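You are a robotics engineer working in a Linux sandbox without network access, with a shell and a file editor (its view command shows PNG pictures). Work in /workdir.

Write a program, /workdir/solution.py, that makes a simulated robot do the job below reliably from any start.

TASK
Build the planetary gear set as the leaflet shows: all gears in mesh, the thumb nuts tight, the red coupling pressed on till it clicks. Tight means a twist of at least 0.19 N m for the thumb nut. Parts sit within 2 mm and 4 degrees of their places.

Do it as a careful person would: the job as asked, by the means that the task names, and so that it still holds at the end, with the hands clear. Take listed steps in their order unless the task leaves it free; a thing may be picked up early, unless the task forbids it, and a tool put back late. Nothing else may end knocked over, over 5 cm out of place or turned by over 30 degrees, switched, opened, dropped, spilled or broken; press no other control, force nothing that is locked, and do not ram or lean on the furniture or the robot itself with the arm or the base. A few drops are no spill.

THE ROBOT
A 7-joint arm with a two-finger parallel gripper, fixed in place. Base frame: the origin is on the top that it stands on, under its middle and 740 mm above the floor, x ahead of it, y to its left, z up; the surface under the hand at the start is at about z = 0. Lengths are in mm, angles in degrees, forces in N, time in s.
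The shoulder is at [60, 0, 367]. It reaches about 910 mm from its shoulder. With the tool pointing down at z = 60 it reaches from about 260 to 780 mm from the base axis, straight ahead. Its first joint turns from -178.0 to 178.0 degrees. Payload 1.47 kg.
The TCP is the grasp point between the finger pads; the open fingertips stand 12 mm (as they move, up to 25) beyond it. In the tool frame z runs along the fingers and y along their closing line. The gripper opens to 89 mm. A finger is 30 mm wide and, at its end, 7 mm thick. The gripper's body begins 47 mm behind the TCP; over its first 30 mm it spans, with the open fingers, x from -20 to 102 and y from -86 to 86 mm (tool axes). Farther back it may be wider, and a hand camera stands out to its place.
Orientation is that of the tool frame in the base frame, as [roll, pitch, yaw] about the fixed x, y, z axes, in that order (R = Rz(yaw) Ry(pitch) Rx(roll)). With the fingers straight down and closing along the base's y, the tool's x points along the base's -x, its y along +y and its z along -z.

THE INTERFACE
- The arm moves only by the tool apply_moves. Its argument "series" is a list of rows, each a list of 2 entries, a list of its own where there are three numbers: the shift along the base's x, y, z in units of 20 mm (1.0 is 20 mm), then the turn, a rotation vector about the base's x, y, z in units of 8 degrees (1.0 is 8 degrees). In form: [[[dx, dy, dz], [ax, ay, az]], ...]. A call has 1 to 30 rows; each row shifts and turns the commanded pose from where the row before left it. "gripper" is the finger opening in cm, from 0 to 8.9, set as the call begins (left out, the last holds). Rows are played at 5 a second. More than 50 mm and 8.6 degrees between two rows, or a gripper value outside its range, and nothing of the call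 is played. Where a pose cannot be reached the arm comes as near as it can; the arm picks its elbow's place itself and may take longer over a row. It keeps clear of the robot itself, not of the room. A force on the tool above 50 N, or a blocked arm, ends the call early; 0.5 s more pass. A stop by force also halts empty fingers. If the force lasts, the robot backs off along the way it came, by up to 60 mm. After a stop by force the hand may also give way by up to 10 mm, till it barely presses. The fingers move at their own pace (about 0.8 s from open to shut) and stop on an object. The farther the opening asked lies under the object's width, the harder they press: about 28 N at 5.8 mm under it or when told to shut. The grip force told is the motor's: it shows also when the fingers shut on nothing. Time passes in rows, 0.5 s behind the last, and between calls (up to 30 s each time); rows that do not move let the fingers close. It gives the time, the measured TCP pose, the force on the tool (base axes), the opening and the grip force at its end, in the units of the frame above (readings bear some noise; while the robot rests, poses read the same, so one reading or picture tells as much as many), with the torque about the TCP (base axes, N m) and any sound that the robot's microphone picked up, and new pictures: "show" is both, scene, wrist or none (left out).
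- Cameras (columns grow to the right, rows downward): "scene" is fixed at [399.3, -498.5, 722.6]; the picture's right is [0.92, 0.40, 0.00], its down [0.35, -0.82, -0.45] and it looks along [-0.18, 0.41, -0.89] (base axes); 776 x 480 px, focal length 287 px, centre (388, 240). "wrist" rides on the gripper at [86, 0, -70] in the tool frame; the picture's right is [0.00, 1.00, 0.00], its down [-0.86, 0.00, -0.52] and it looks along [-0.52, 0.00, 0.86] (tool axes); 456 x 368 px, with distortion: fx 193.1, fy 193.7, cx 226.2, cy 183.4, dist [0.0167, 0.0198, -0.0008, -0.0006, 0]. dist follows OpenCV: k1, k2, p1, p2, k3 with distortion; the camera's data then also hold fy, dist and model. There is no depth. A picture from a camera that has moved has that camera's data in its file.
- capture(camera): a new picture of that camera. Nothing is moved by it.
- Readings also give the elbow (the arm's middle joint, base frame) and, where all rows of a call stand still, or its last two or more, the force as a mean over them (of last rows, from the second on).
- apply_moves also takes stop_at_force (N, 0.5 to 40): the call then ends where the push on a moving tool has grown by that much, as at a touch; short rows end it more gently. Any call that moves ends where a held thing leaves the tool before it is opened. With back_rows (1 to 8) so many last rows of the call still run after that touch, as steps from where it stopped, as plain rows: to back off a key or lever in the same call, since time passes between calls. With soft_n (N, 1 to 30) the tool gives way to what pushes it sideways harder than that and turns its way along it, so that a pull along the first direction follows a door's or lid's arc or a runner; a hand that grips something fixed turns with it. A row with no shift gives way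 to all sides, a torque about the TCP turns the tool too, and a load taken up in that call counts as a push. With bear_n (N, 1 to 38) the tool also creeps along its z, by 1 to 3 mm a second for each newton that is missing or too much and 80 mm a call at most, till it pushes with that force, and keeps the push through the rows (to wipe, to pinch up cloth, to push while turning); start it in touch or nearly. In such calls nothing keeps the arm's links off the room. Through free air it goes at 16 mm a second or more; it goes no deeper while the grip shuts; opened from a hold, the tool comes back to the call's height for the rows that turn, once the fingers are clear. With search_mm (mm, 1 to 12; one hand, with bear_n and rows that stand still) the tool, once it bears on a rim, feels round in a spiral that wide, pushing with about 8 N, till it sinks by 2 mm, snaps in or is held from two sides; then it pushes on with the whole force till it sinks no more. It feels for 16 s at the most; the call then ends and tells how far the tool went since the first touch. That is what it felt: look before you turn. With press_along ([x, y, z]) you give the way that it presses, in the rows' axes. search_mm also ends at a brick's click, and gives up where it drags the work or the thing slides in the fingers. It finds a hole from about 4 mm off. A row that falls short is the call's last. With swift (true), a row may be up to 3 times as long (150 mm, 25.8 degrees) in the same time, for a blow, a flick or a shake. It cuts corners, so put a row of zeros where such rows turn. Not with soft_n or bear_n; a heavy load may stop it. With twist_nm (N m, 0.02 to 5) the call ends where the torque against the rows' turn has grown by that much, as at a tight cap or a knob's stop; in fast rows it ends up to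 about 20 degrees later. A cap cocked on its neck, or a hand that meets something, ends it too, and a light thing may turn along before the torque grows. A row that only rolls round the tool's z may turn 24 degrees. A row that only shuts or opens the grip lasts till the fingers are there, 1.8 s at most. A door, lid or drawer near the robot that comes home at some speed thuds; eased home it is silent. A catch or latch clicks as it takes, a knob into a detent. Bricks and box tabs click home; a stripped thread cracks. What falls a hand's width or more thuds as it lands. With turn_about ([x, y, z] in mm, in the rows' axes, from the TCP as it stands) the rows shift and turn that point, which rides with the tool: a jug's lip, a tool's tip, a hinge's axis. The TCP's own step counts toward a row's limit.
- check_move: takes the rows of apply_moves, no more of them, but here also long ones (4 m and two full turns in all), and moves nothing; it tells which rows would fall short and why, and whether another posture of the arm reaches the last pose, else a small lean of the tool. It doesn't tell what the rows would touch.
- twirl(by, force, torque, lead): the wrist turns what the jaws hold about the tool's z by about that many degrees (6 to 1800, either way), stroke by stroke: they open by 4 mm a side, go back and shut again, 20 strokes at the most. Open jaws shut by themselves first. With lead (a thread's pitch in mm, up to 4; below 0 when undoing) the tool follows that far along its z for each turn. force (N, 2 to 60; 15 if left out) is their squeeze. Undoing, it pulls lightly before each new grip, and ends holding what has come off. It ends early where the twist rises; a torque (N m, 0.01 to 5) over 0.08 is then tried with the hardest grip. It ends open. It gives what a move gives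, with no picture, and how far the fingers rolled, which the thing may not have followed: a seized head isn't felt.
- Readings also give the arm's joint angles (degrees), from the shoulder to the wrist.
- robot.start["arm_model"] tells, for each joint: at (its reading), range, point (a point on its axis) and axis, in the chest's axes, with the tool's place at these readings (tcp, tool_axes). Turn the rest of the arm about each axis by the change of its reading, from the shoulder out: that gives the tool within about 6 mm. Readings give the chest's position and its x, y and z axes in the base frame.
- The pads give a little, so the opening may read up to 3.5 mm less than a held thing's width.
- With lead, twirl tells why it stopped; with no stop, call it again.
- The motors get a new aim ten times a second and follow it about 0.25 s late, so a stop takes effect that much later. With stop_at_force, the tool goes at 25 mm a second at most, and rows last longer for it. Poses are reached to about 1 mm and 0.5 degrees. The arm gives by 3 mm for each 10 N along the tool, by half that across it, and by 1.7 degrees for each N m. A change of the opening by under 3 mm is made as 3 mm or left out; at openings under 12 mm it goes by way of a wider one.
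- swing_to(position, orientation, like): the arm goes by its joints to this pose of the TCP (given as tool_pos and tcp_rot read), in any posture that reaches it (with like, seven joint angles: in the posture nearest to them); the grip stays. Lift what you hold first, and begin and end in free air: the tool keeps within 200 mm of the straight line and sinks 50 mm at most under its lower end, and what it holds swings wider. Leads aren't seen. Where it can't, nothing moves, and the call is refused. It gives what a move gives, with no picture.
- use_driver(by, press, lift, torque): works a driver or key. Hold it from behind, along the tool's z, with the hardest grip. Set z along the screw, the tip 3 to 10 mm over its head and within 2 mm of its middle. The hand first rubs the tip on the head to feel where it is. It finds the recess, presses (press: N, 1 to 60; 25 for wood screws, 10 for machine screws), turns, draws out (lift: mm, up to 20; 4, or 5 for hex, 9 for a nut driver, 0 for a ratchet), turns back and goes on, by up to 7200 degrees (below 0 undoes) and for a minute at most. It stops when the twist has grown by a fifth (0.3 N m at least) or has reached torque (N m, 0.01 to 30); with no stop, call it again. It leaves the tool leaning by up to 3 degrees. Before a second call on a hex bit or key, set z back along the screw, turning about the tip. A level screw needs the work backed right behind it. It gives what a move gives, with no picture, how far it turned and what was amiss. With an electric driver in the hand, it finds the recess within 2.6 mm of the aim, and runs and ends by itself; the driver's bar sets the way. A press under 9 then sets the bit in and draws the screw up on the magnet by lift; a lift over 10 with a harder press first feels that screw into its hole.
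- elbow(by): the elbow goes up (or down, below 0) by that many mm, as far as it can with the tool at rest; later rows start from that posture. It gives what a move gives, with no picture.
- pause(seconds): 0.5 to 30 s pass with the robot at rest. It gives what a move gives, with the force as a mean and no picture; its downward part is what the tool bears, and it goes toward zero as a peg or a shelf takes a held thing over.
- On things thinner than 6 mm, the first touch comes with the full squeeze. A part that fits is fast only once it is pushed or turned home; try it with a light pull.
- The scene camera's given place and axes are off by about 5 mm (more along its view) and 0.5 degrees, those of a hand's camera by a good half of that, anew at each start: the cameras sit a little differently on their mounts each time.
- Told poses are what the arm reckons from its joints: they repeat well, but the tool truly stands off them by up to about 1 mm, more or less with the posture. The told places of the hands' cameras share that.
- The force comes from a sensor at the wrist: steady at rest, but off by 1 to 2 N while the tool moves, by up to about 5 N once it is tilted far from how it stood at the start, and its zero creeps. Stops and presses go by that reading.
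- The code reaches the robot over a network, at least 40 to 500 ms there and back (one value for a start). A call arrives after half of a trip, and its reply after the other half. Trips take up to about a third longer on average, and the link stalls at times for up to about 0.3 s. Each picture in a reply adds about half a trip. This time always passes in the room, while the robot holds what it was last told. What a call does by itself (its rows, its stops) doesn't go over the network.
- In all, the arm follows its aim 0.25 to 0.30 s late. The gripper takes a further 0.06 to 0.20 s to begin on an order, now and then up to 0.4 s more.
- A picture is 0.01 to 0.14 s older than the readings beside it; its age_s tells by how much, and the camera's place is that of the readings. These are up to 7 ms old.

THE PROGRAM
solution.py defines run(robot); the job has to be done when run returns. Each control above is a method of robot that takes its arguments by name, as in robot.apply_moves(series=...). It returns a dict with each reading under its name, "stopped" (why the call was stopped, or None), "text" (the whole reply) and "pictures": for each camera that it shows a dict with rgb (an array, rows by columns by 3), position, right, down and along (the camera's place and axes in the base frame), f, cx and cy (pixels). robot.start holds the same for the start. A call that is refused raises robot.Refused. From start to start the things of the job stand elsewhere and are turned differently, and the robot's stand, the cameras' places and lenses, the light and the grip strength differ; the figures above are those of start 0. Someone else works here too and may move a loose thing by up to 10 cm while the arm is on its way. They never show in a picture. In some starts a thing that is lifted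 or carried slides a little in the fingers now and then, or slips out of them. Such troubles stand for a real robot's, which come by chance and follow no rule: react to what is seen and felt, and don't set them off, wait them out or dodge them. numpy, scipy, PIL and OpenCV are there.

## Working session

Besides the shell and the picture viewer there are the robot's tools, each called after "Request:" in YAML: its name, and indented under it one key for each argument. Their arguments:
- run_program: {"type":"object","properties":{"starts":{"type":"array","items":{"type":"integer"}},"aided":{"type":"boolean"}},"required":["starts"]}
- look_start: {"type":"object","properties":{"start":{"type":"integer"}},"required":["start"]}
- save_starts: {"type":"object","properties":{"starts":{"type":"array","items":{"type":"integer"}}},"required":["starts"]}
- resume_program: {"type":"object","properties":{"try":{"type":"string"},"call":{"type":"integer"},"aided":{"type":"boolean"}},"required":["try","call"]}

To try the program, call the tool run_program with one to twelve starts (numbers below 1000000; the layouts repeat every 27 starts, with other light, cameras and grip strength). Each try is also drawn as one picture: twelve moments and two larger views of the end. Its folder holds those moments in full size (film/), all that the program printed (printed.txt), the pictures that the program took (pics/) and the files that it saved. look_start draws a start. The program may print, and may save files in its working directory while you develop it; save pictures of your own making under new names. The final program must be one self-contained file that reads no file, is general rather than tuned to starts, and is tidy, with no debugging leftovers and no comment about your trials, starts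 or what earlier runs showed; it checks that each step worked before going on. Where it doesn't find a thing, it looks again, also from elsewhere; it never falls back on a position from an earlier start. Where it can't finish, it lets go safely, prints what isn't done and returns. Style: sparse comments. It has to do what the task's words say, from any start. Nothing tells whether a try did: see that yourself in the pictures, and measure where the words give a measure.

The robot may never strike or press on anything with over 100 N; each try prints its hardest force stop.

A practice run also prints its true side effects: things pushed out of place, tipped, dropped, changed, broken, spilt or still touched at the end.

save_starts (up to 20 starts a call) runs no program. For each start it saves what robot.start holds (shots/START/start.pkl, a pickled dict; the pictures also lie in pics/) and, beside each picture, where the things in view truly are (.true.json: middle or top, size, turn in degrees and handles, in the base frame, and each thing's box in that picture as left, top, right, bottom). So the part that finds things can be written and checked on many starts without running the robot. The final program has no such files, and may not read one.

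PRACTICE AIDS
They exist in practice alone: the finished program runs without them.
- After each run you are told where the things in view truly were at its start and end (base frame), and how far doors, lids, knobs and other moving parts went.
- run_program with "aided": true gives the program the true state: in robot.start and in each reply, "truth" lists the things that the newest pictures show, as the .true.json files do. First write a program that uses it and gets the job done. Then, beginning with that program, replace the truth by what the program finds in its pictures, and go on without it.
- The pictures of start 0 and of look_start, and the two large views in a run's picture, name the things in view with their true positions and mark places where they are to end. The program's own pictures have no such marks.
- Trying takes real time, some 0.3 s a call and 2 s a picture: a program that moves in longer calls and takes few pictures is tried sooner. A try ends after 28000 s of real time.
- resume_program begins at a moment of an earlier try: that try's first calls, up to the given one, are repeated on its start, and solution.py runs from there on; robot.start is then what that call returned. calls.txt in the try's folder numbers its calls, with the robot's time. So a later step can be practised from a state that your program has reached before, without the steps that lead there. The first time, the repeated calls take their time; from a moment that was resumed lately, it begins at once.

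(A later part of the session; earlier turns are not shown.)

View /workdir/dev/a.png

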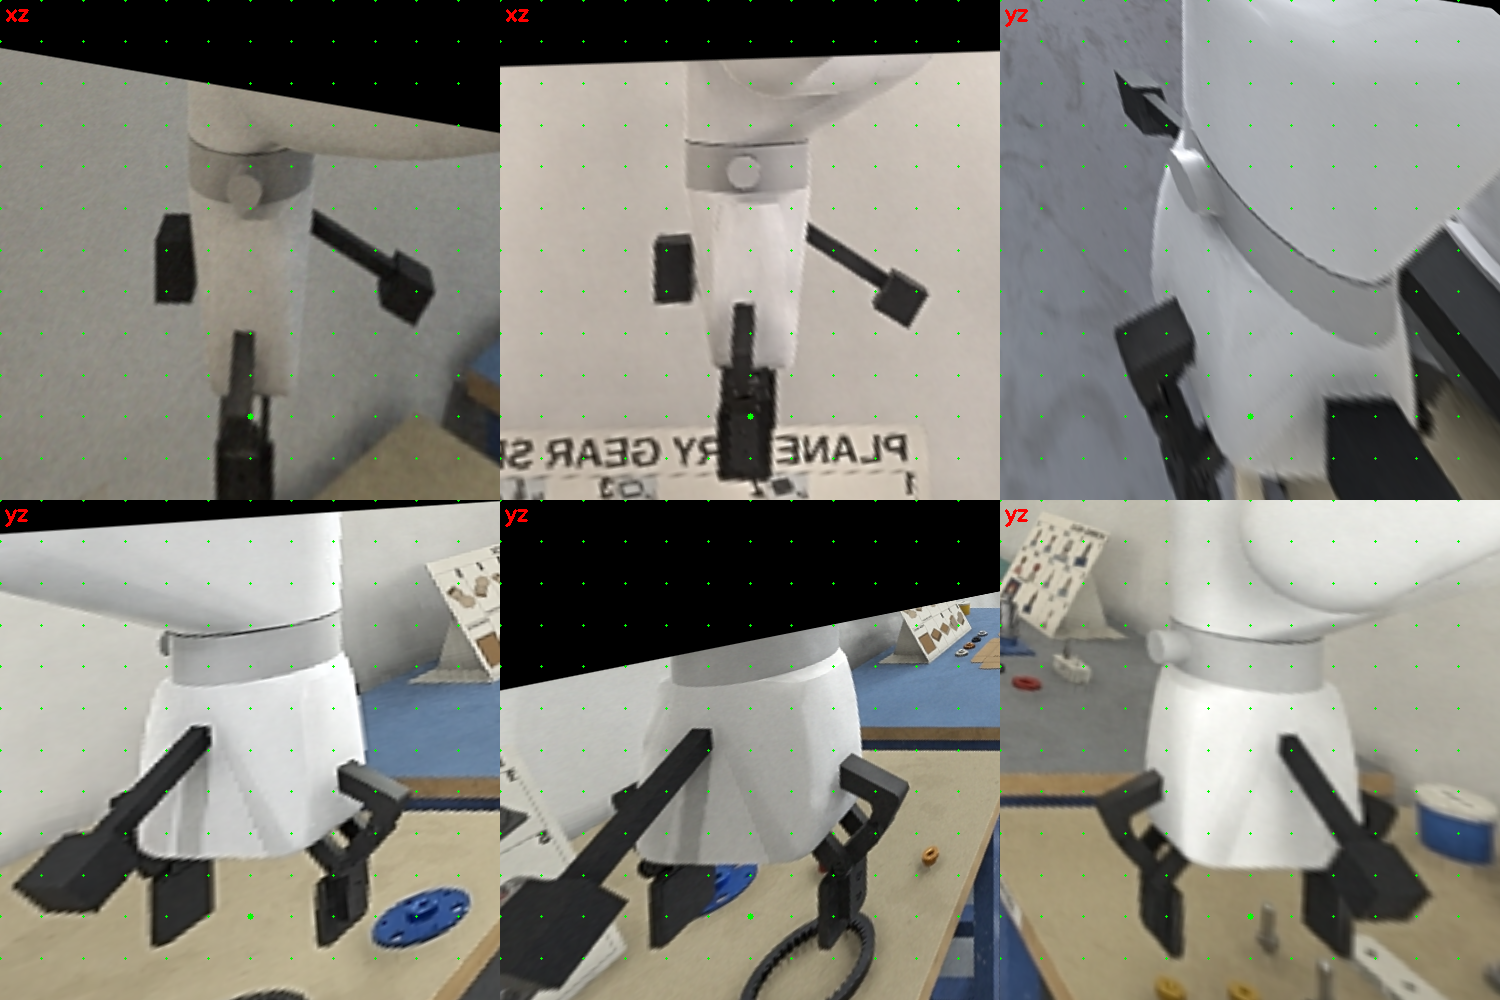

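```bash
cd /workdir; ls; cat src/a_geom.py
```

```text
dev
pics
runs
shots
solution.py
src
start0
"""Builds the planetary gear set in the leaflet's order. Units: mm, degrees, N."""
from dataclasses import dataclass, field
from functools import cached_property

import cv2
import numpy as np
from scipy.spatial.transform import Rotation

EYE3 = np.eye(3)
UP = EYE3[2]


class Trouble(Exception):
    """A step did not work out."""


# ---------------------------------------------------------------- geometry

def turn(vector):
    return Rotation.from_rotvec(np.radians(vector)).as_matrix()


def turn_between(a, b):
    return np.degrees(Rotation.from_matrix(b @ a.T).as_rotvec())


def spin(angle):
    return turn([0, 0, angle])


def wrap(angle, period=360.0):
    return (angle + period / 2) % period - period / 2


def bearing(v):
    return float(np.degrees(np.arctan2(v[1], v[0])))


def polar(radius, angle, z=0.0):
    a = np.radians(angle)
    return np.stack(np.broadcast_arrays(radius * np.cos(a), radius * np.sin(a), z), -1)


def unit(v):
    return v / (np.linalg.norm(v, axis=-1, keepdims=True) + 1e-12)


def level_gap(a, b):
    return np.linalg.norm((np.asarray(a) - b)[..., :2], axis=-1)


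def ramp(x, zero, one):
    return np.clip((x - zero) / (one - zero), 0, 1).astype(np.float32)


def grid(*axes):
    return np.stack(np.meshgrid(*axes, indexing="ij"), -1).reshape(-1, len(axes)).astype(float)


def disc(radius, step):
    ticks = np.arange(-(radius // step), radius // step + 1) * step
    points = grid(ticks, ticks, [0])
    return points[np.linalg.norm(points, axis=1) <= radius + 1e-6]


@dataclass
class Pose:
    p: np.ndarray
    R: np.ndarray = field(default_factory=lambda: EYE3)

    def __call__(self, points):
        return np.asarray(points, float) @ self.R.T + self.p

    def __matmul__(self, other):
        return Pose(self(other.p), self.R @ other.R)

    def inverse(self):
        return Pose(-self.p @ self.R, self.R.T)

    def moved(self, shift=0.0, rotation=(0, 0, 0)):
        return Pose(self.p + shift, turn(rotation) @ self.R)

    @property
    def axis(self):
        return self.R[:, 2]

    @property
    def yaw(self):
        return bearing(self.R[:, 1]) - 90

    @property
    def lean(self):
        return float(np.degrees(np.arccos(np.clip(self.R[2, 2], -1, 1))))


# ---------------------------------------------------------------- the parts

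STEEL, DARK, GOLD, BRONZE, RED, BLUE, BENCH = range(7)
FLOOR_Z, SEAT_Z, POST_Z, STUD_Z = 14.0, 21.5, 47.0, 65.0
PIN_SPOTS = polar(33.75, np.array([90.0, 210.0, 330.0]))
POST_SPOTS = polar(36.0, np.array([30.0, 150.0, 270.0]))
TEETH = {"ring": 42, "planet": 15, "sun": 12}


def circle(radius, z, at=(0, 0, 0)):
    """Edge samples: rows of point and tangent."""
    angles = np.linspace(0, 360, int(np.clip(radius * 3, 20, 72)), endpoint=False)
    return np.hstack([polar(radius, angles, z) + at, polar(1.0, angles + 90)])


def flanks(count, z, profile):
    """Edge samples on tooth flanks; the profile lists radius and half width."""
    profile = np.array(profile, float)
    one = np.c_[(profile[1:] + profile[:-1]) / 2, np.full(len(profile) - 1, z),
                unit(np.diff(profile, axis=0)), np.zeros(len(profile) - 1)]
    tooth = np.vstack([one, one * [1, -1, 1, 1, -1, 1]]).reshape(-1, 3)
    return np.vstack([(tooth @ spin(360 * k / count).T).reshape(-1, 6) for k in range(count)])


def square(half, z):
    side = np.array([[half, y, z, 0, 1, 0] for y in np.linspace(-half + 14, half - 14, 14)])
    return np.vstack([(side.reshape(-1, 3) @ spin(90 * k).T).reshape(-1, 6) for k in range(4)])


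class Shape:
    """Upright cylinders (x, y, radius, bottom, top, bore, colour, smooth) and sharp edges."""

    def __init__(self, solids, edges):
        self.solids = np.array(solids, float).reshape(-1, 8)
        self.edges = np.vstack(edges)
        self.radius = float((np.hypot(*self.solids[:, :2].T) + self.solids[:, 2]).max())
        self.height = float(self.solids[:, 4].max())

    def plus(self, other, pose):
        solids = other.solids.copy()
        solids[:, :2] = pose(solids[:, :3] * [1, 1, 0])[:, :2]
        solids[:, 3:5] += pose.p[2]
        edges = np.hstack([pose(other.edges[:, :3]), other.edges[:, 3:] @ pose.R.T])
        return Shape(np.vstack([self.solids, solids]), [self.edges, edges])

    def cast(self, eye, rays):
        """First hit of each ray: how far along it, which solid, and the normal there."""
        x, y, radius, bottom, top, bore = self.solids.T[:6, :, None]
        ox, oy = eye[0] - x, eye[1] - y
        dx, dy, dz = rays.T
        dz = np.where(abs(dz) < 1e-9, 1e-9, dz)
        a, b = dx * dx + dy * dy + 1e-12, ox * dx + oy * dy

        def crossing(r):
            square_root = np.sqrt(np.maximum(b * b - a * (ox * ox + oy * oy - r * r), 0))
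            return (-b - square_root) / a, (-b + square_root) / a

        (near, far), (bore_near, bore_far) = crossing(radius), crossing(bore)
        low, high = (bottom - eye[2]) / dz, (top - eye[2]) / dz
        cap = np.minimum(low, high)
        enter, leave = np.maximum(near, cap), np.minimum(far, np.maximum(low, high))
        inside = (bore_near < enter) & (enter < bore_far)
        enter = np.where(inside, bore_far, enter)
        enter = np.where(enter < leave, enter, np.inf)
        which, each = enter.argmin(0), np.arange(len(rays))
        depth = enter[which, each]
        t = np.where(np.isfinite(depth), depth, 0)
        normal = unit(np.c_[ox[which, 0] + t * dx, oy[which, 0] + t * dy, 0 * t])
        on_cap = depth == cap[which, each]
        normal[on_cap] = -np.sign(dz[on_cap, None]) * UP
        normal[inside[which, each]] = 0
        return depth, which, normal

    def outline(self, eye):
        """The edges and flank contours that an eye (in the shape's frame) sees."""
        rows = [self.edges]
        for x, y, radius, bottom, top, _, _, smooth in self.solids:
            away = eye[:2] - (x, y)
            if smooth and np.hypot(*away) > 1.5 * radius:
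                half = np.degrees(np.arccos(radius / np.hypot(*away)))
                steep = np.hypot(*away) / np.linalg.norm([*away, eye[2] - top])
                heights = np.linspace(bottom, top, int((top - bottom) * steep / 1.5) + 2)[1:-1]
                for side in (-half, half):
                    points = polar(radius, bearing(away) + side, heights) + (x, y, 0)
                    rows.append(np.hstack([points, np.tile(UP, (len(points), 1))]))
        rows = np.vstack(rows)
        rays = rows[:, :3] - eye
        seen = self.cast(eye, rays)[0] > 1 - 0.8 / np.linalg.norm(rays, axis=1)
        return rows[seen]

    def clearance(self, points):
        x, y, radius, bottom, top, bore = self.solids.T[:6, :, None]
        r = np.hypot(points[:, 0] - x, points[:, 1] - y)
        out = np.maximum(np.maximum(r - radius, np.where(bore > 20, bore - r, -99)), 0)
        over = np.maximum(np.maximum(points[:, 2] - top, bottom - points[:, 2]), 0)
        return np.hypot(out, over).min(0)


def turned(steps, bore=0.0, edges=()):
    """A round part from its steps (radius, bottom, top, colour, smooth)."""
    rims = [circle(r, z) for r, bottom, top, _, smooth in steps if smooth for z in (bottom, top)]
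    return Shape([(0, 0, r, bottom, top, bore, colour, smooth)
                  for r, bottom, top, colour, smooth in steps], rims + list(edges))


SHAPES = {
    "ring": turned([(64.8, 0, 14, DARK, 1)], 55.5, [flanks(42, 14, [(51, 3.0), (55, 0.9)])]),
    "bush": turned([(8.9, 0, 7.5, BRONZE, 1), (12, 7.5, 14.4, BRONZE, 1)], 6, [circle(4.6, 13.5)]),
    "pin": turned([(4.6, 0, 9, STEEL, 0), (10, 9, 16.2, STEEL, 1), (6, 16.2, 48, STEEL, 1),
                   (4.4, 48, 50, STEEL, 0)], 0, [circle(4.2, 50)]),
    "planet": turned([(17.5, 0, 14, STEEL, 0), (11, 14, 24.6, STEEL, 1)], 7,
                     [circle(6, 23.8), flanks(15, 14, [(16.2, 1.9), (18.6, 1.6), (21, 0.5)])]),
    "sun": turned([(4.5, 0, 10, STEEL, 0), (14.5, 10, 24, DARK, 0), (6, 24, 67.5, STEEL, 1),
                   (4.6, 67.5, 69, STEEL, 0)], 0,
                  [flanks(12, 24, [(12.4, 1.9), (14.8, 1.7), (17.2, 0.5)])]),
    "cover": turned([(45.6, 0, 6, BLUE, 1), (15, 6, 17.6, BLUE, 1)], 7,
                    [circle(6.1, 16.8)] + [circle(6.4, 6, at) for at in PIN_SPOTS]
                    + [circle(3.5, 6, at) for at in POST_SPOTS]),
    "nut": turned([(7, 0, 13, GOLD, 1), (12.4, 13, 23.4, GOLD, 1)], 4, [circle(2.6, 22.5)]),
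    "coupling": turned([(14, 0, 19.6, RED, 1), (11, 19.6, 25.5, RED, 0)]),
    "carrier": Shape(
        [(0, 0, 72, 0, FLOOR_Z, 0, DARK, 0), (0, 0, 70, FLOOR_Z, SEAT_Z, 57, DARK, 0),
         (0, 0, 70, SEAT_Z, 25.5, 66.5, DARK, 0)]
        + [(*at[:2], 7.9, FLOOR_Z, POST_Z, 0, DARK, 1) for at in POST_SPOTS]
        + [(*at[:2], 3, POST_Z, STUD_Z, 0, STEEL, 0) for at in POST_SPOTS],
        [square(72, FLOOR_Z), circle(9.05, FLOOR_Z), circle(57, SEAT_Z)]
        + [circle(4.87, FLOOR_Z, at) for at in PIN_SPOTS]
        + [circle(7.7, POST_Z, at) for at in POST_SPOTS]),
}
COUNTS = {"ring": 1, "bush": 1, "pin": 3, "planet": 3, "sun": 1, "cover": 1, "nut": 3, "coupling": 1}
# The turn after which a part looks the same.
PERIODS = {"ring": 360 / 42, "planet": 24.0, "sun": 30.0, "cover": 120.0, "carrier": 360.0}
# How a part can rest on the bench: the lean of its axis and the height of its foot's middle.
RESTS = {"ring": [], "cover": [(180, 18)], "bush": [(180, 15), (90, 12), (70, 8.5)],
         "pin": [(97, 11.5)], "planet": [(180, 25), (90, 21)], "sun": [(104, 22.3)],
         "nut": [(180, 24), (90, 12.5), (68, 6.5)], "coupling": [(180, 26), (90, 14)]}


@dataclass(eq=False)
class Thing:
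    kind: str
    pose: Pose
    score: float = 0.0

    @property
    def shape(self):
        return SHAPES[self.kind]

    @property
    def middle(self):
        return self.pose([0, 0, min(self.shape.height / 2, 25)])

    @property
    def upright(self):
        return self.pose.lean < 20
```

```bash
cd /workdir; cat src/b_vision.py; cat dev/base.py; cat dev/t1.py
```

```text
# ---------------------------------------------------------------- vision

def tip_reach(opening):
    """How far the fingertips stand beyond the TCP."""
    return float(np.sqrt(55.0 ** 2 - (opening / 2 - 9) ** 2) - 30)


def finger_boxes(opening, pad=0.0):
    """Corners of the fingers and their knuckles, in the tool frame."""
    y, z = opening / 2, tip_reach(opening)
    boxes = []
    for side in (-1, 1):
        for slices in ([(15, y, y + 7, z), (16, y, y + 13, z - 42)],
                       [(16, y, y + 20, z - 40), (20, y, y + 25, z - 52), (20, y + 10, 88, -50)]):
            boxes.append(np.array([[sx * (half + pad), side * edge, height + pad]
                                   for half, inner, outer, height in slices for sx in (-1, 1)
                                   for edge in (inner - pad, outer + pad)]))
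    return boxes


class View:
    """A picture with its camera; tool and opening are given for the hand's camera."""

    def __init__(self, picture, mount=None, tool=None, opening=None):
        self.rgb = np.asarray(picture["rgb"])
        u, _, vt = np.linalg.svd(np.array([picture[k] for k in ("right", "down", "along")], float).T)
        self.told = Pose(np.array(picture["position"], float), u @ vt)
        self.focal = np.array([picture["f"], picture.get("fy", picture["f"])])
        self.centre = np.array([picture["cx"], picture["cy"]])
        self.dist = np.array(picture.get("dist", np.zeros(5)), float)
        self.tool, self.opening = tool, opening
        self.remount(np.zeros(6) if mount is None else mount)

    def remount(self, mount):
        self.camera = self.told @ Pose(mount[:3], turn(mount[3:]))
        self.eye = self.camera.p

    def pixel(self, points):
        q = (points - self.eye) @ self.camera.R
        depth = np.maximum(q[..., 2], 1e-3)
        x, y = np.clip(q[..., 0] / depth, -3, 3), np.clip(q[..., 1] / depth, -3, 3)
        k1, k2, p1, p2, k3 = self.dist
        r = x * x + y * y
        gain = 1 + r * (k1 + r * (k2 + r * k3))
        bent = np.stack([x * gain + 2 * p1 * x * y + p2 * (r + 2 * x * x),
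                         y * gain + 2 * p2 * x * y + p1 * (r + 2 * y * y)], -1)
        return bent * self.focal + self.centre

    @staticmethod
    def sample(image, pixels):
        flat = pixels.reshape(-1, 2).astype(np.float32)
        padded = np.vstack([flat, np.zeros((1024 - len(flat) % 1024, 2), np.float32)])
        out = cv2.remap(image, padded.reshape(-1, 1024, 2), None, cv2.INTER_LINEAR)
        return out.reshape(len(padded), -1)[:len(flat)].reshape(pixels.shape[:-1] + image.shape[2:])

    @cached_property
    def clear(self):
        """1 where the hand is not in the picture."""
        mask = np.zeros(self.rgb.shape[:2], np.uint8)
        mask[3:-3, 3:-3] = 1
        if self.tool is not None:
            body = grid([21], [-60, 0, 60], [-47, -62])
            for box in finger_boxes(self.opening, 0.8) + [body]:
                hull = cv2.convexHull(self.pixel(self.tool(box)).round().astype(np.int32))
                cv2.fillConvexPoly(mask, hull, 0)
            mask[int(self.pixel(self.tool([20, 0, -47]))[1]) - 10:] = 0
        return mask.astype(np.float32)

    @cached_property
    def tones(self):
        return cv2.GaussianBlur(np.sqrt(self.rgb.astype(np.float32) / 255), (0, 0), 0.6)

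    @cached_property
    def colours(self):
        """How much each pixel looks like each material, judged against the bench's own colour."""
        r, g, b = cv2.split(cv2.GaussianBlur(self.rgb.astype(np.float32), (0, 0), 0.7) + 4)
        light, red, warm = np.log((r + g + b) / 3), np.log(r / g), np.log((r + g) / 2 / b)
        lit = (light > np.log(55)) & (self.clear > 0)
        # The bench is the warmest of the picture's large even areas.
        counts, bins = np.histogram(warm[lit & (abs(red - 0.08) < 0.15)], 80, (-0.15, 0.65))
        counts = np.convolve(counts, np.ones(7), "same")
        peaks = [k for k in range(80) if counts[k] == counts[max(k - 5, 0):k + 6].max()
                 and counts[k] >= 0.2 * counts.max()]
        bench = lit & (abs(warm - bins[peaks[-1]]) < 0.06)
        if bench.sum() < 200:
            return np.zeros((7,) + light.shape, np.float32)
        weight = bench.astype(np.float32)

        def beside(image):
            blur = lambda a: cv2.blur(cv2.blur(a, (31, 31)), (31, 31))
            return image - (blur(image * weight) + 0.02 * np.median(image[bench])) / (blur(weight) + 0.02)

        light, red, warm = beside(light), beside(red), beside(warm)
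        blue = ramp(warm, -0.5, -0.75)
        vivid = ramp(warm, 0.12, 0.3)
        is_red = ramp(red, 0.55, 0.8)
        orange = ramp(red / np.maximum(warm, 0.1), 0.27, 0.42)
        dull = (1 - blue) * (1 - is_red) * (1 - vivid)
        grey = np.maximum(ramp(warm, -0.05, -0.13), ramp(light, -0.7, -1.0))
        glare = ramp(light, 0.25, 0.45)
        return np.stack([
            dull * np.maximum(grey, glare), dull * grey * ramp(light, -0.05, -0.35),
            np.maximum(vivid * (1 - orange) * (1 - is_red), 0.7 * glare),
            np.maximum(vivid * orange * (1 - is_red), 0.7 * glare), is_red, blue,
            dull * (1 - np.maximum(grey, glare))]) * self.clear

    def edges(self, shape, pose):
        """The shape's visible edge points, with their pixels and normals in the picture."""
        rows = shape.outline(pose.inverse()(self.eye))
        points = pose(rows[:, :3])
        pixels = self.pixel(points)
        along = unit(self.pixel(points + 0.1 * rows[:, 3:] @ pose.R.T) - pixels)
        seen = self.sample(self.clear, pixels) > 0.99
        return points[seen], pixels[seen], along[seen][:, ::-1] * (1, -1)

    def sharpness(self, pixels, normals):
        """Contrast across an edge less the contrast along it, from 0 to 1."""
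        step = lambda d: np.linalg.norm(
            self.sample(self.tones, pixels + d) - self.sample(self.tones, pixels - d), axis=-1)
        contrast = np.maximum(step(0.8 * normals) - step(0.8 * normals[..., ::-1] * (1, -1)), 0)
        return contrast / (contrast + 0.05)

    def snap(self, pixels, normals, span):
        """Offsets along the normals to the nearest strong edges, and how far to trust them."""
        steps = np.arange(-span - 0.75, span + 0.76, 0.25)
        tones = self.sample(self.tones, pixels[:, None] + steps[:, None] * normals[:, None])
        slope, steps = np.linalg.norm(tones[:, 4:] - tones[:, :-4], axis=2), steps[2:-2]
        before, middle, after = slope[:, :-2], slope[:, 1:-1], slope[:, 2:]
        peaks = middle * ((middle >= before) & (middle > after))
        best = (peaks * np.exp(-0.7 * (steps[1:-1] / span) ** 2)).argmax(1)
        a, b, c, peak = (m[np.arange(len(best)), best] for m in (before, middle, after, peaks))
        fine = np.clip((a - c) / np.minimum(a - 2 * b + c, -1e-9) / 8, -0.25, 0.25)
        return steps[1:-1][best] + fine, peak ** 2 / (peak ** 2 + 0.04 ** 2)


def edge_scores(views, shape, pose, shifts=np.zeros((1, 3))):
    total, count = np.zeros(len(shifts)), 0
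    for view in views:
        points, _, normals = view.edges(shape, pose)
        pixels = view.pixel(points + shifts[:, None])
        total += (view.sharpness(pixels, normals) * view.sample(view.clear, pixels)).sum(1)
        count += len(points)
    return total / max(count, 25)


def edge_search(views, shape, poses, shifts):
    scores = np.array([edge_scores(views, shape, pose, shifts) for pose in poses])
    i, j = np.unravel_index(scores.argmax(), scores.shape)
    return poses[i].moved(shifts[j])


def robust_step(slopes, offsets, trust, span, prior):
    """One weighted Gauss-Newton step for unknowns that are scaled to unit uncertainty."""
    step = np.zeros(len(prior))
    for _ in range(4):
        weight = trust / (1 + ((offsets - slopes @ step) / (span / 3)) ** 2)
        step = np.linalg.solve((slopes.T * weight) @ slopes + np.eye(len(prior)),
                               (slopes.T * weight) @ offsets - prior)
    return step


def edge_fit(views, shape, pose, freedom, spans=(3, 2, 1.5, 1.5), pivot=0.0):
    """Draws a shape onto its edges. Freedom lists the likely shifts and turns, in rows of six."""
    freedom = np.array(freedom, float)
    lift = Pose(UP * pivot)
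    total = np.zeros(len(freedom))
    for span in spans:
        slopes, offsets, trust = [], [], []
        for view in views:
            points, pixels, normals = view.edges(shape, pose)
            arms = points - pose(lift.p)
            slopes.append(np.array([
                ((view.pixel(points + 0.01 * (f[:3] + np.cross(np.radians(f[3:]), arms))) - pixels)
                 * normals).sum(1) * 100 for f in freedom]).T)
            offset, weight = view.snap(pixels, normals, span)
            offsets.append(offset)
            trust.append(weight)
        step = robust_step(np.vstack(slopes), np.hstack(offsets), np.hstack(trust), span, total)
        total += step
        change = step @ freedom
        pose = (pose @ lift).moved(change[:3], change[3:]) @ lift.inverse()
    return pose


def freedom(x=0.0, y=0.0, z=0.0, roll=0.0, pitch=0.0, yaw=0.0, axes=EYE3):
    rows = np.diag([x, y, z, roll, pitch, yaw])
    return (rows[rows.any(1)].reshape(-1, 3) @ axes.T).reshape(-1, 6)


def fit_mount(views, pose):
    """Finds how the hand's camera really sits, from pictures of the bare carrier."""
    shape = SHAPES["carrier"]
    scale = np.array([3, 3, 3, 0.4, 0.4, 0.4, 20, 20, 20])
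    placed = lambda v: pose.moved([v[6], v[7], 0], [0, 0, v[8]])
    total = np.zeros(9)
    for span in (7, 6, 4, 3, 2, 1.5, 1.5):
        slopes, offsets, trust = [], [], []
        for view in views:
            view.remount((total * scale)[:6])
            points, pixels, normals = view.edges(shape, placed(total * scale))
            points = placed(total * scale).inverse()(points)
            columns = []
            for nudged in (total + 0.01 * np.eye(9)) * scale:
                view.remount(nudged[:6])
                columns.append(((view.pixel(placed(nudged)(points)) - pixels) * normals).sum(1) * 100)
            slopes.append(np.array(columns).T)
            offset, weight = view.snap(pixels, normals, span)
            offsets.append(offset)
            trust.append(weight)
        total += robust_step(np.vstack(slopes), np.hstack(offsets), np.hstack(trust), span, total)
    for view in views:
        view.remount((total * scale)[:6])
    return (total * scale)[:6], placed(total * scale)


def colour_scores(views, shape, pose, shifts):
    """How well each solid shows its colour, and how little of it there is all around."""
    centre = pose([0, 0, shape.height / 2])
    half = np.hypot(shape.radius, shape.height / 2) + 9
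    ticks = np.linspace(-half, half, 45)
    band = np.ones((2 * int(round(2.5 / (ticks[1] - ticks[0]))) + 1,) * 2, np.uint8)
    band = band if band.size > 1 else np.ones((3, 3), np.uint8)
    local = pose.inverse()
    total, weights = np.zeros(len(shifts)), np.zeros(len(shifts))
    for view in views:
        distance = np.linalg.norm(centre - view.eye)
        sight = (centre - view.eye) / distance
        if sight[2] > -0.4 or view.sample(view.clear, view.pixel(centre)) < 0.5:
            continue
        right = unit(np.cross(sight, [0.01, 0.02, 1]))
        points = centre + grid(ticks, ticks) @ np.array([right, np.cross(sight, right)])
        depth, which, normal = shape.cast(local(view.eye), (points - view.eye) @ pose.R)
        hit = np.isfinite(depth)
        grown = cv2.dilate(hit.reshape(45, 45).astype(np.uint8), band)
        around = (cv2.dilate(grown, band) > grown).ravel()
        colour = shape.solids[which, 6].astype(int)
        rise = (normal @ pose.R.T)[:, 2]
        # Steep steel faces mirror the bench.
        solid = hit & normal.any(1) & ((rise > 0.5) | (colour != STEEL))
        if not solid.any():
            continue
        slide = (view.pixel(centre + shifts) - view.pixel(centre))[:, None]

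        def share(image, chosen):
            pixels = view.pixel(points[chosen]) + slide
            seen = view.sample(view.clear, pixels).sum(1)
            return view.sample(image, pixels).sum(1) / np.maximum(seen, 1), seen / chosen.sum()

        inside, area = 0.0, 0.0
        for k in np.unique(which[solid]):
            chosen = solid & (which == k)
            value, seen = share(view.colours[int(shape.solids[k, 6])], chosen)
            inside, area = inside + value * seen * chosen.sum() ** 0.5, area + seen * chosen.sum() ** 0.5
        outside, seen = share(view.colours[np.bincount(colour[solid]).argmax()], around)
        weight = seen ** 3 / distance ** 2
        total += weight * (inside / np.maximum(area, 1e-6) - outside)
        weights += weight
    return total / (weights + 0.15 / 300 ** 2)


def bench_share(views, points, colour=BENCH):
    """In what share of the views that show them the points have this colour behind them."""
    shown, seen = np.zeros(len(points)), np.zeros(len(points))
    for view in views:
        pixels = view.pixel(points)
        weight = (np.maximum(view.eye[2] - points[:, 2], 0) / np.linalg.norm(view.eye - points, axis=1)) ** 3
        shown += weight * view.sample(view.colours[colour], pixels)
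        seen += weight * view.sample(view.clear, pixels)
    return shown / (seen + 1e-3), seen


def resting_poses(kind, middle, fallen):
    """The ways in which a part may rest with its middle over this spot."""
    rests = RESTS[kind] if fallen else [(0, 0)] + [(0, 5)] * (kind in ("pin", "sun"))
    poses = []
    for lean, foot in rests:
        for heading in np.arange(0, 360, 20) if lean % 180 else [0]:
            pose = Pose(UP * foot, spin(heading) @ turn([0, lean, 0]))
            poses.append(pose.moved((middle - Thing(kind, pose).middle) * (1, 1, 0)))
    return poses


def best_fit(views, kind, spot, fallen, radius=15):
    shape, shifts = SHAPES[kind], disc(radius, 3)
    poses = resting_poses(kind, spot, fallen)
    if not poses:
        return Thing(kind, Pose(spot), -1.0)
    scores = np.array([colour_scores(views, shape, pose, shifts) for pose in poses])
    i, j = np.unravel_index(scores.argmax(), scores.shape)
    pose, shifts = poses[i].moved(shifts[j]), disc(3, 1)
    scores = colour_scores(views, shape, pose, shifts)
    return Thing(kind, pose.moved(shifts[scores.argmax()]), float(scores.max()))


def plan_peaks(views, colour, z, radius, centre, half, bore=0.0, most=30):
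    """Spots where a disc of this colour at this height stands out from its surroundings."""
    step = 3.0 if radius < 30 else 5.0
    ticks = np.arange(-half, half, step)
    points = grid(ticks + centre[0], ticks + centre[1], [z])
    share, _ = bench_share(views, points, colour)
    reach = np.arange(-((radius + 16) // step), (radius + 16) // step + 1) * step
    r = np.hypot(*np.meshgrid(reach, reach))
    inner = (r <= radius) & (r >= bore)
    outer = ((r > radius + 6) & (r < radius + 16)) | (r < bore - 6)
    response = cv2.filter2D(share.reshape(len(ticks), -1), -1, inner / inner.sum() - outer / outer.sum())
    peaks = np.flatnonzero((response == cv2.dilate(response, np.ones((9, 9), np.uint8))) & (response > 0.12))
    return points[peaks[np.argsort(-response.ravel()[peaks])[:most]]] * (1, 1, 0)


def detect(views, kind, centre, half, fallen=False):
    """Candidates for a kind of part around a spot, the best first."""
    shape = SHAPES[kind]
    _, _, radius, _, top, bore, colour, _ = shape.solids[shape.solids[:, 2].argmax()]
    spots = plan_peaks(views, int(colour), top, radius, centre, half, bore * (bore > 20),
                       8 + 8 * COUNTS.get(kind, 0))
    found = [best_fit(views, kind, spot, fallen, 21 if fallen else 9) for spot in spots]
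    return sorted((thing for thing in found if thing.score > 0.2), key=lambda thing: -thing.score)
import numpy as np, cv2, time, pickle
from scipy.spatial.transform import Rotation as Rot

def rotm(rpy): return Rot.from_euler('xyz', rpy, degrees=True).as_matrix()
def rvec(v): return Rot.from_rotvec(np.radians(v)).as_matrix()
def down(yaw): return rvec([0,0,yaw]) @ np.diag([-1.,1,-1])
CAM=np.array([86,0,-70.])
class Arm:
    def __init__(s, robot):
        s.r=robot; s.take(robot.start); s.log=[]
    def take(s,d):
        s.d=d; s.p=np.array(d['tool_pos'],float); s.R=rotm(d['tcp_rot']); return d
    def rows(s,p,R,step=40,ang=8):
        dp=np.asarray(p,float)-s.p; dr=np.degrees(Rot.from_matrix(R@s.R.T).as_rotvec())
        n=int(max(1,np.ceil(np.linalg.norm(dp)/step),np.ceil(np.linalg.norm(dr)/ang)))
        return [[list(dp/n/20),list(dr/n/8)]]*n
    def go(s,p,R=None,step=40,ang=8,**k):
        R=s.R if R is None else R
        rows=s.rows(p,R,step,ang)
        while rows:
            d=s.take(s.r.apply_moves(series=rows[:30],**k)); rows=rows[30:]
            if d['stopped']: print('STOP',d['stopped']); break
        return d
    def grip(s,cm,n=1,**k):
        return s.take(s.r.apply_moves(series=[[[0,0,0],[0,0,0]]]*n,gripper=cm,**k))
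    def pic(s,cam='wrist'):
        d=s.r.capture(camera=cam); return d

SH=np.array([60.,0,367.])
JP=np.array([[0,0,0],[0,0,0],[0,0,293],[52.5,0,293],[-25,0,635.5],[-25,0,635.5],[-101,0,732.5]])+SH
JA=np.array([[0,0,1],[0,1,0]]*3+[[0,0,1]],float)
T0=np.array([-101,0,882.3])+SH; R0=np.diag([-1.,-1,1])
LIM=np.array([[-175.0, 175.0], [-116.0, 118.0], [-175.0, 175.0], [-3.0, 181.0], [-175.0, 175.0], [-95.0, 178.0], [-175.0, 175.0]])
def fk(q):
    R=np.eye(3); t=np.zeros(3); P=[];A=[]
    for j in range(7):
        P.append(R@JP[j]+t); A.append(R@JA[j])
        Rj=rvec(JA[j]*q[j]); t=t+R@(JP[j]-Rj@JP[j]); R=R@Rj
    return R@T0+t,R@R0,np.array(P),np.array(A)
def ik(p,R,q0=None):
    p=np.asarray(p,float)
    az=np.degrees(np.arctan2(p[1],p[0]-60))
    yaw=np.degrees(np.arctan2(R[1,1],R[0,1]))+90
    q=np.array([az,20,0,110,0,50,(az-yaw+180)%360-180.]) if q0 is None else np.array(q0,float)
    for it in range(80):
        pp,RR,P,A=fk(q)
        e=np.r_[p-pp,300*Rot.from_matrix(R@RR.T).as_rotvec()]
        if np.linalg.norm(e)<.05: return q
        J=np.vstack([np.cross(A,pp-P).T,300*A.T]); J[:,2]=0
        dq=np.degrees(J.T@np.linalg.solve(J@J.T+25*np.eye(6),e))
        q=np.clip(q+dq*min(1,15/abs(dq).max()),LIM[:,0],LIM[:,1])
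    return None
def rpy(R): return [float(v) for v in Rot.from_matrix(R).as_euler('xyz',degrees=True)]
def swing(a,p,R):
    q=ik(p,R)
    d=a.take(a.r.swing_to(position=[float(v) for v in p],orientation=rpy(R),like=[float(v) for v in q]))
    print('swing',q.round(),d['joint angles'],d['tool_pos'],d['clock'])
    return d
def look_R(dirn,yaw=None):
    """tool rotation with the camera looking along dirn, picture's right level"""
    al=np.array(dirn,float); al/=np.linalg.norm(al)
    right=np.array([-np.sin(np.radians(yaw)),np.cos(np.radians(yaw)),0]); right-=al*(right@al); right/=np.linalg.norm(right)
    dn=np.cross(al,right)
    C=np.array([[0,1,0],[-.8558,0,-.5174],[-.5174,0,.8558]]).T
    return np.c_[right,dn,al]@C.T
import pickle,time,sys
exec(open('src/a_geom.py').read()+open('src/b_vision.py').read())
np.set_printoptions(precision=2,suppress=True,linewidth=150)
NM={'ring gear':'ring','planet pin':'pin','planet gear':'planet','bronze bush':'bush','sun gear':'sun','carrier cover':'cover','thumb nut':'nut','drive coupling':'coupling','planet carrier':'carrier','leaflet':'leaflet'}
def load(s):
    th,pics,out=pickle.load(open(f'runs/009_start{s}/survey.pkl','rb'))
    V=[View(p,None,Pose(np.array(pos),Rotation.from_euler('xyz',r,degrees=True).as_matrix()),88.8) for n,p,pos,r,q in out]
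    c=[t for t in th if t['name']=='planet carrier'][0]
    mount,pose=fit_mount(V[7:],Pose(np.array([*c['centre'][:2],0.]),spin(c['yaw'])))
    for v in V: v.remount(mount)
    return th,V,mount,pose,c
if __name__=='__main__':
  for s in (0,2,5,14,20,22):
    t0=time.time(); th,V,mount,pose,c=load(s)
    print(s,mount,pose.p-c['centre'],round(wrap(pose.yaw-c['yaw']),2),edge_scores(V[7:],SHAPES['carrier'],pose),round(time.time()-t0,1))
    for kind in COUNTS:
        F=detect(V[:7],kind,np.array([500*pose.p[0]/np.hypot(*pose.p[:2]),500*pose.p[1]/np.hypot(*pose.p[:2])]),480)
        st=''
        for f in F[:COUNTS[kind]+2]:
            d,n=min((level_gap(f.middle,np.array(t['centre'])),NM[t['name']]) for t in th)
            st+=' %.2f/%s'%(f.score,'%.0f'%d if n==kind and d<10 else 'X'+(n if d<15 else ''))
        print('  ',kind,st,end=';')
    print(round(time.time()-t0,1))
```

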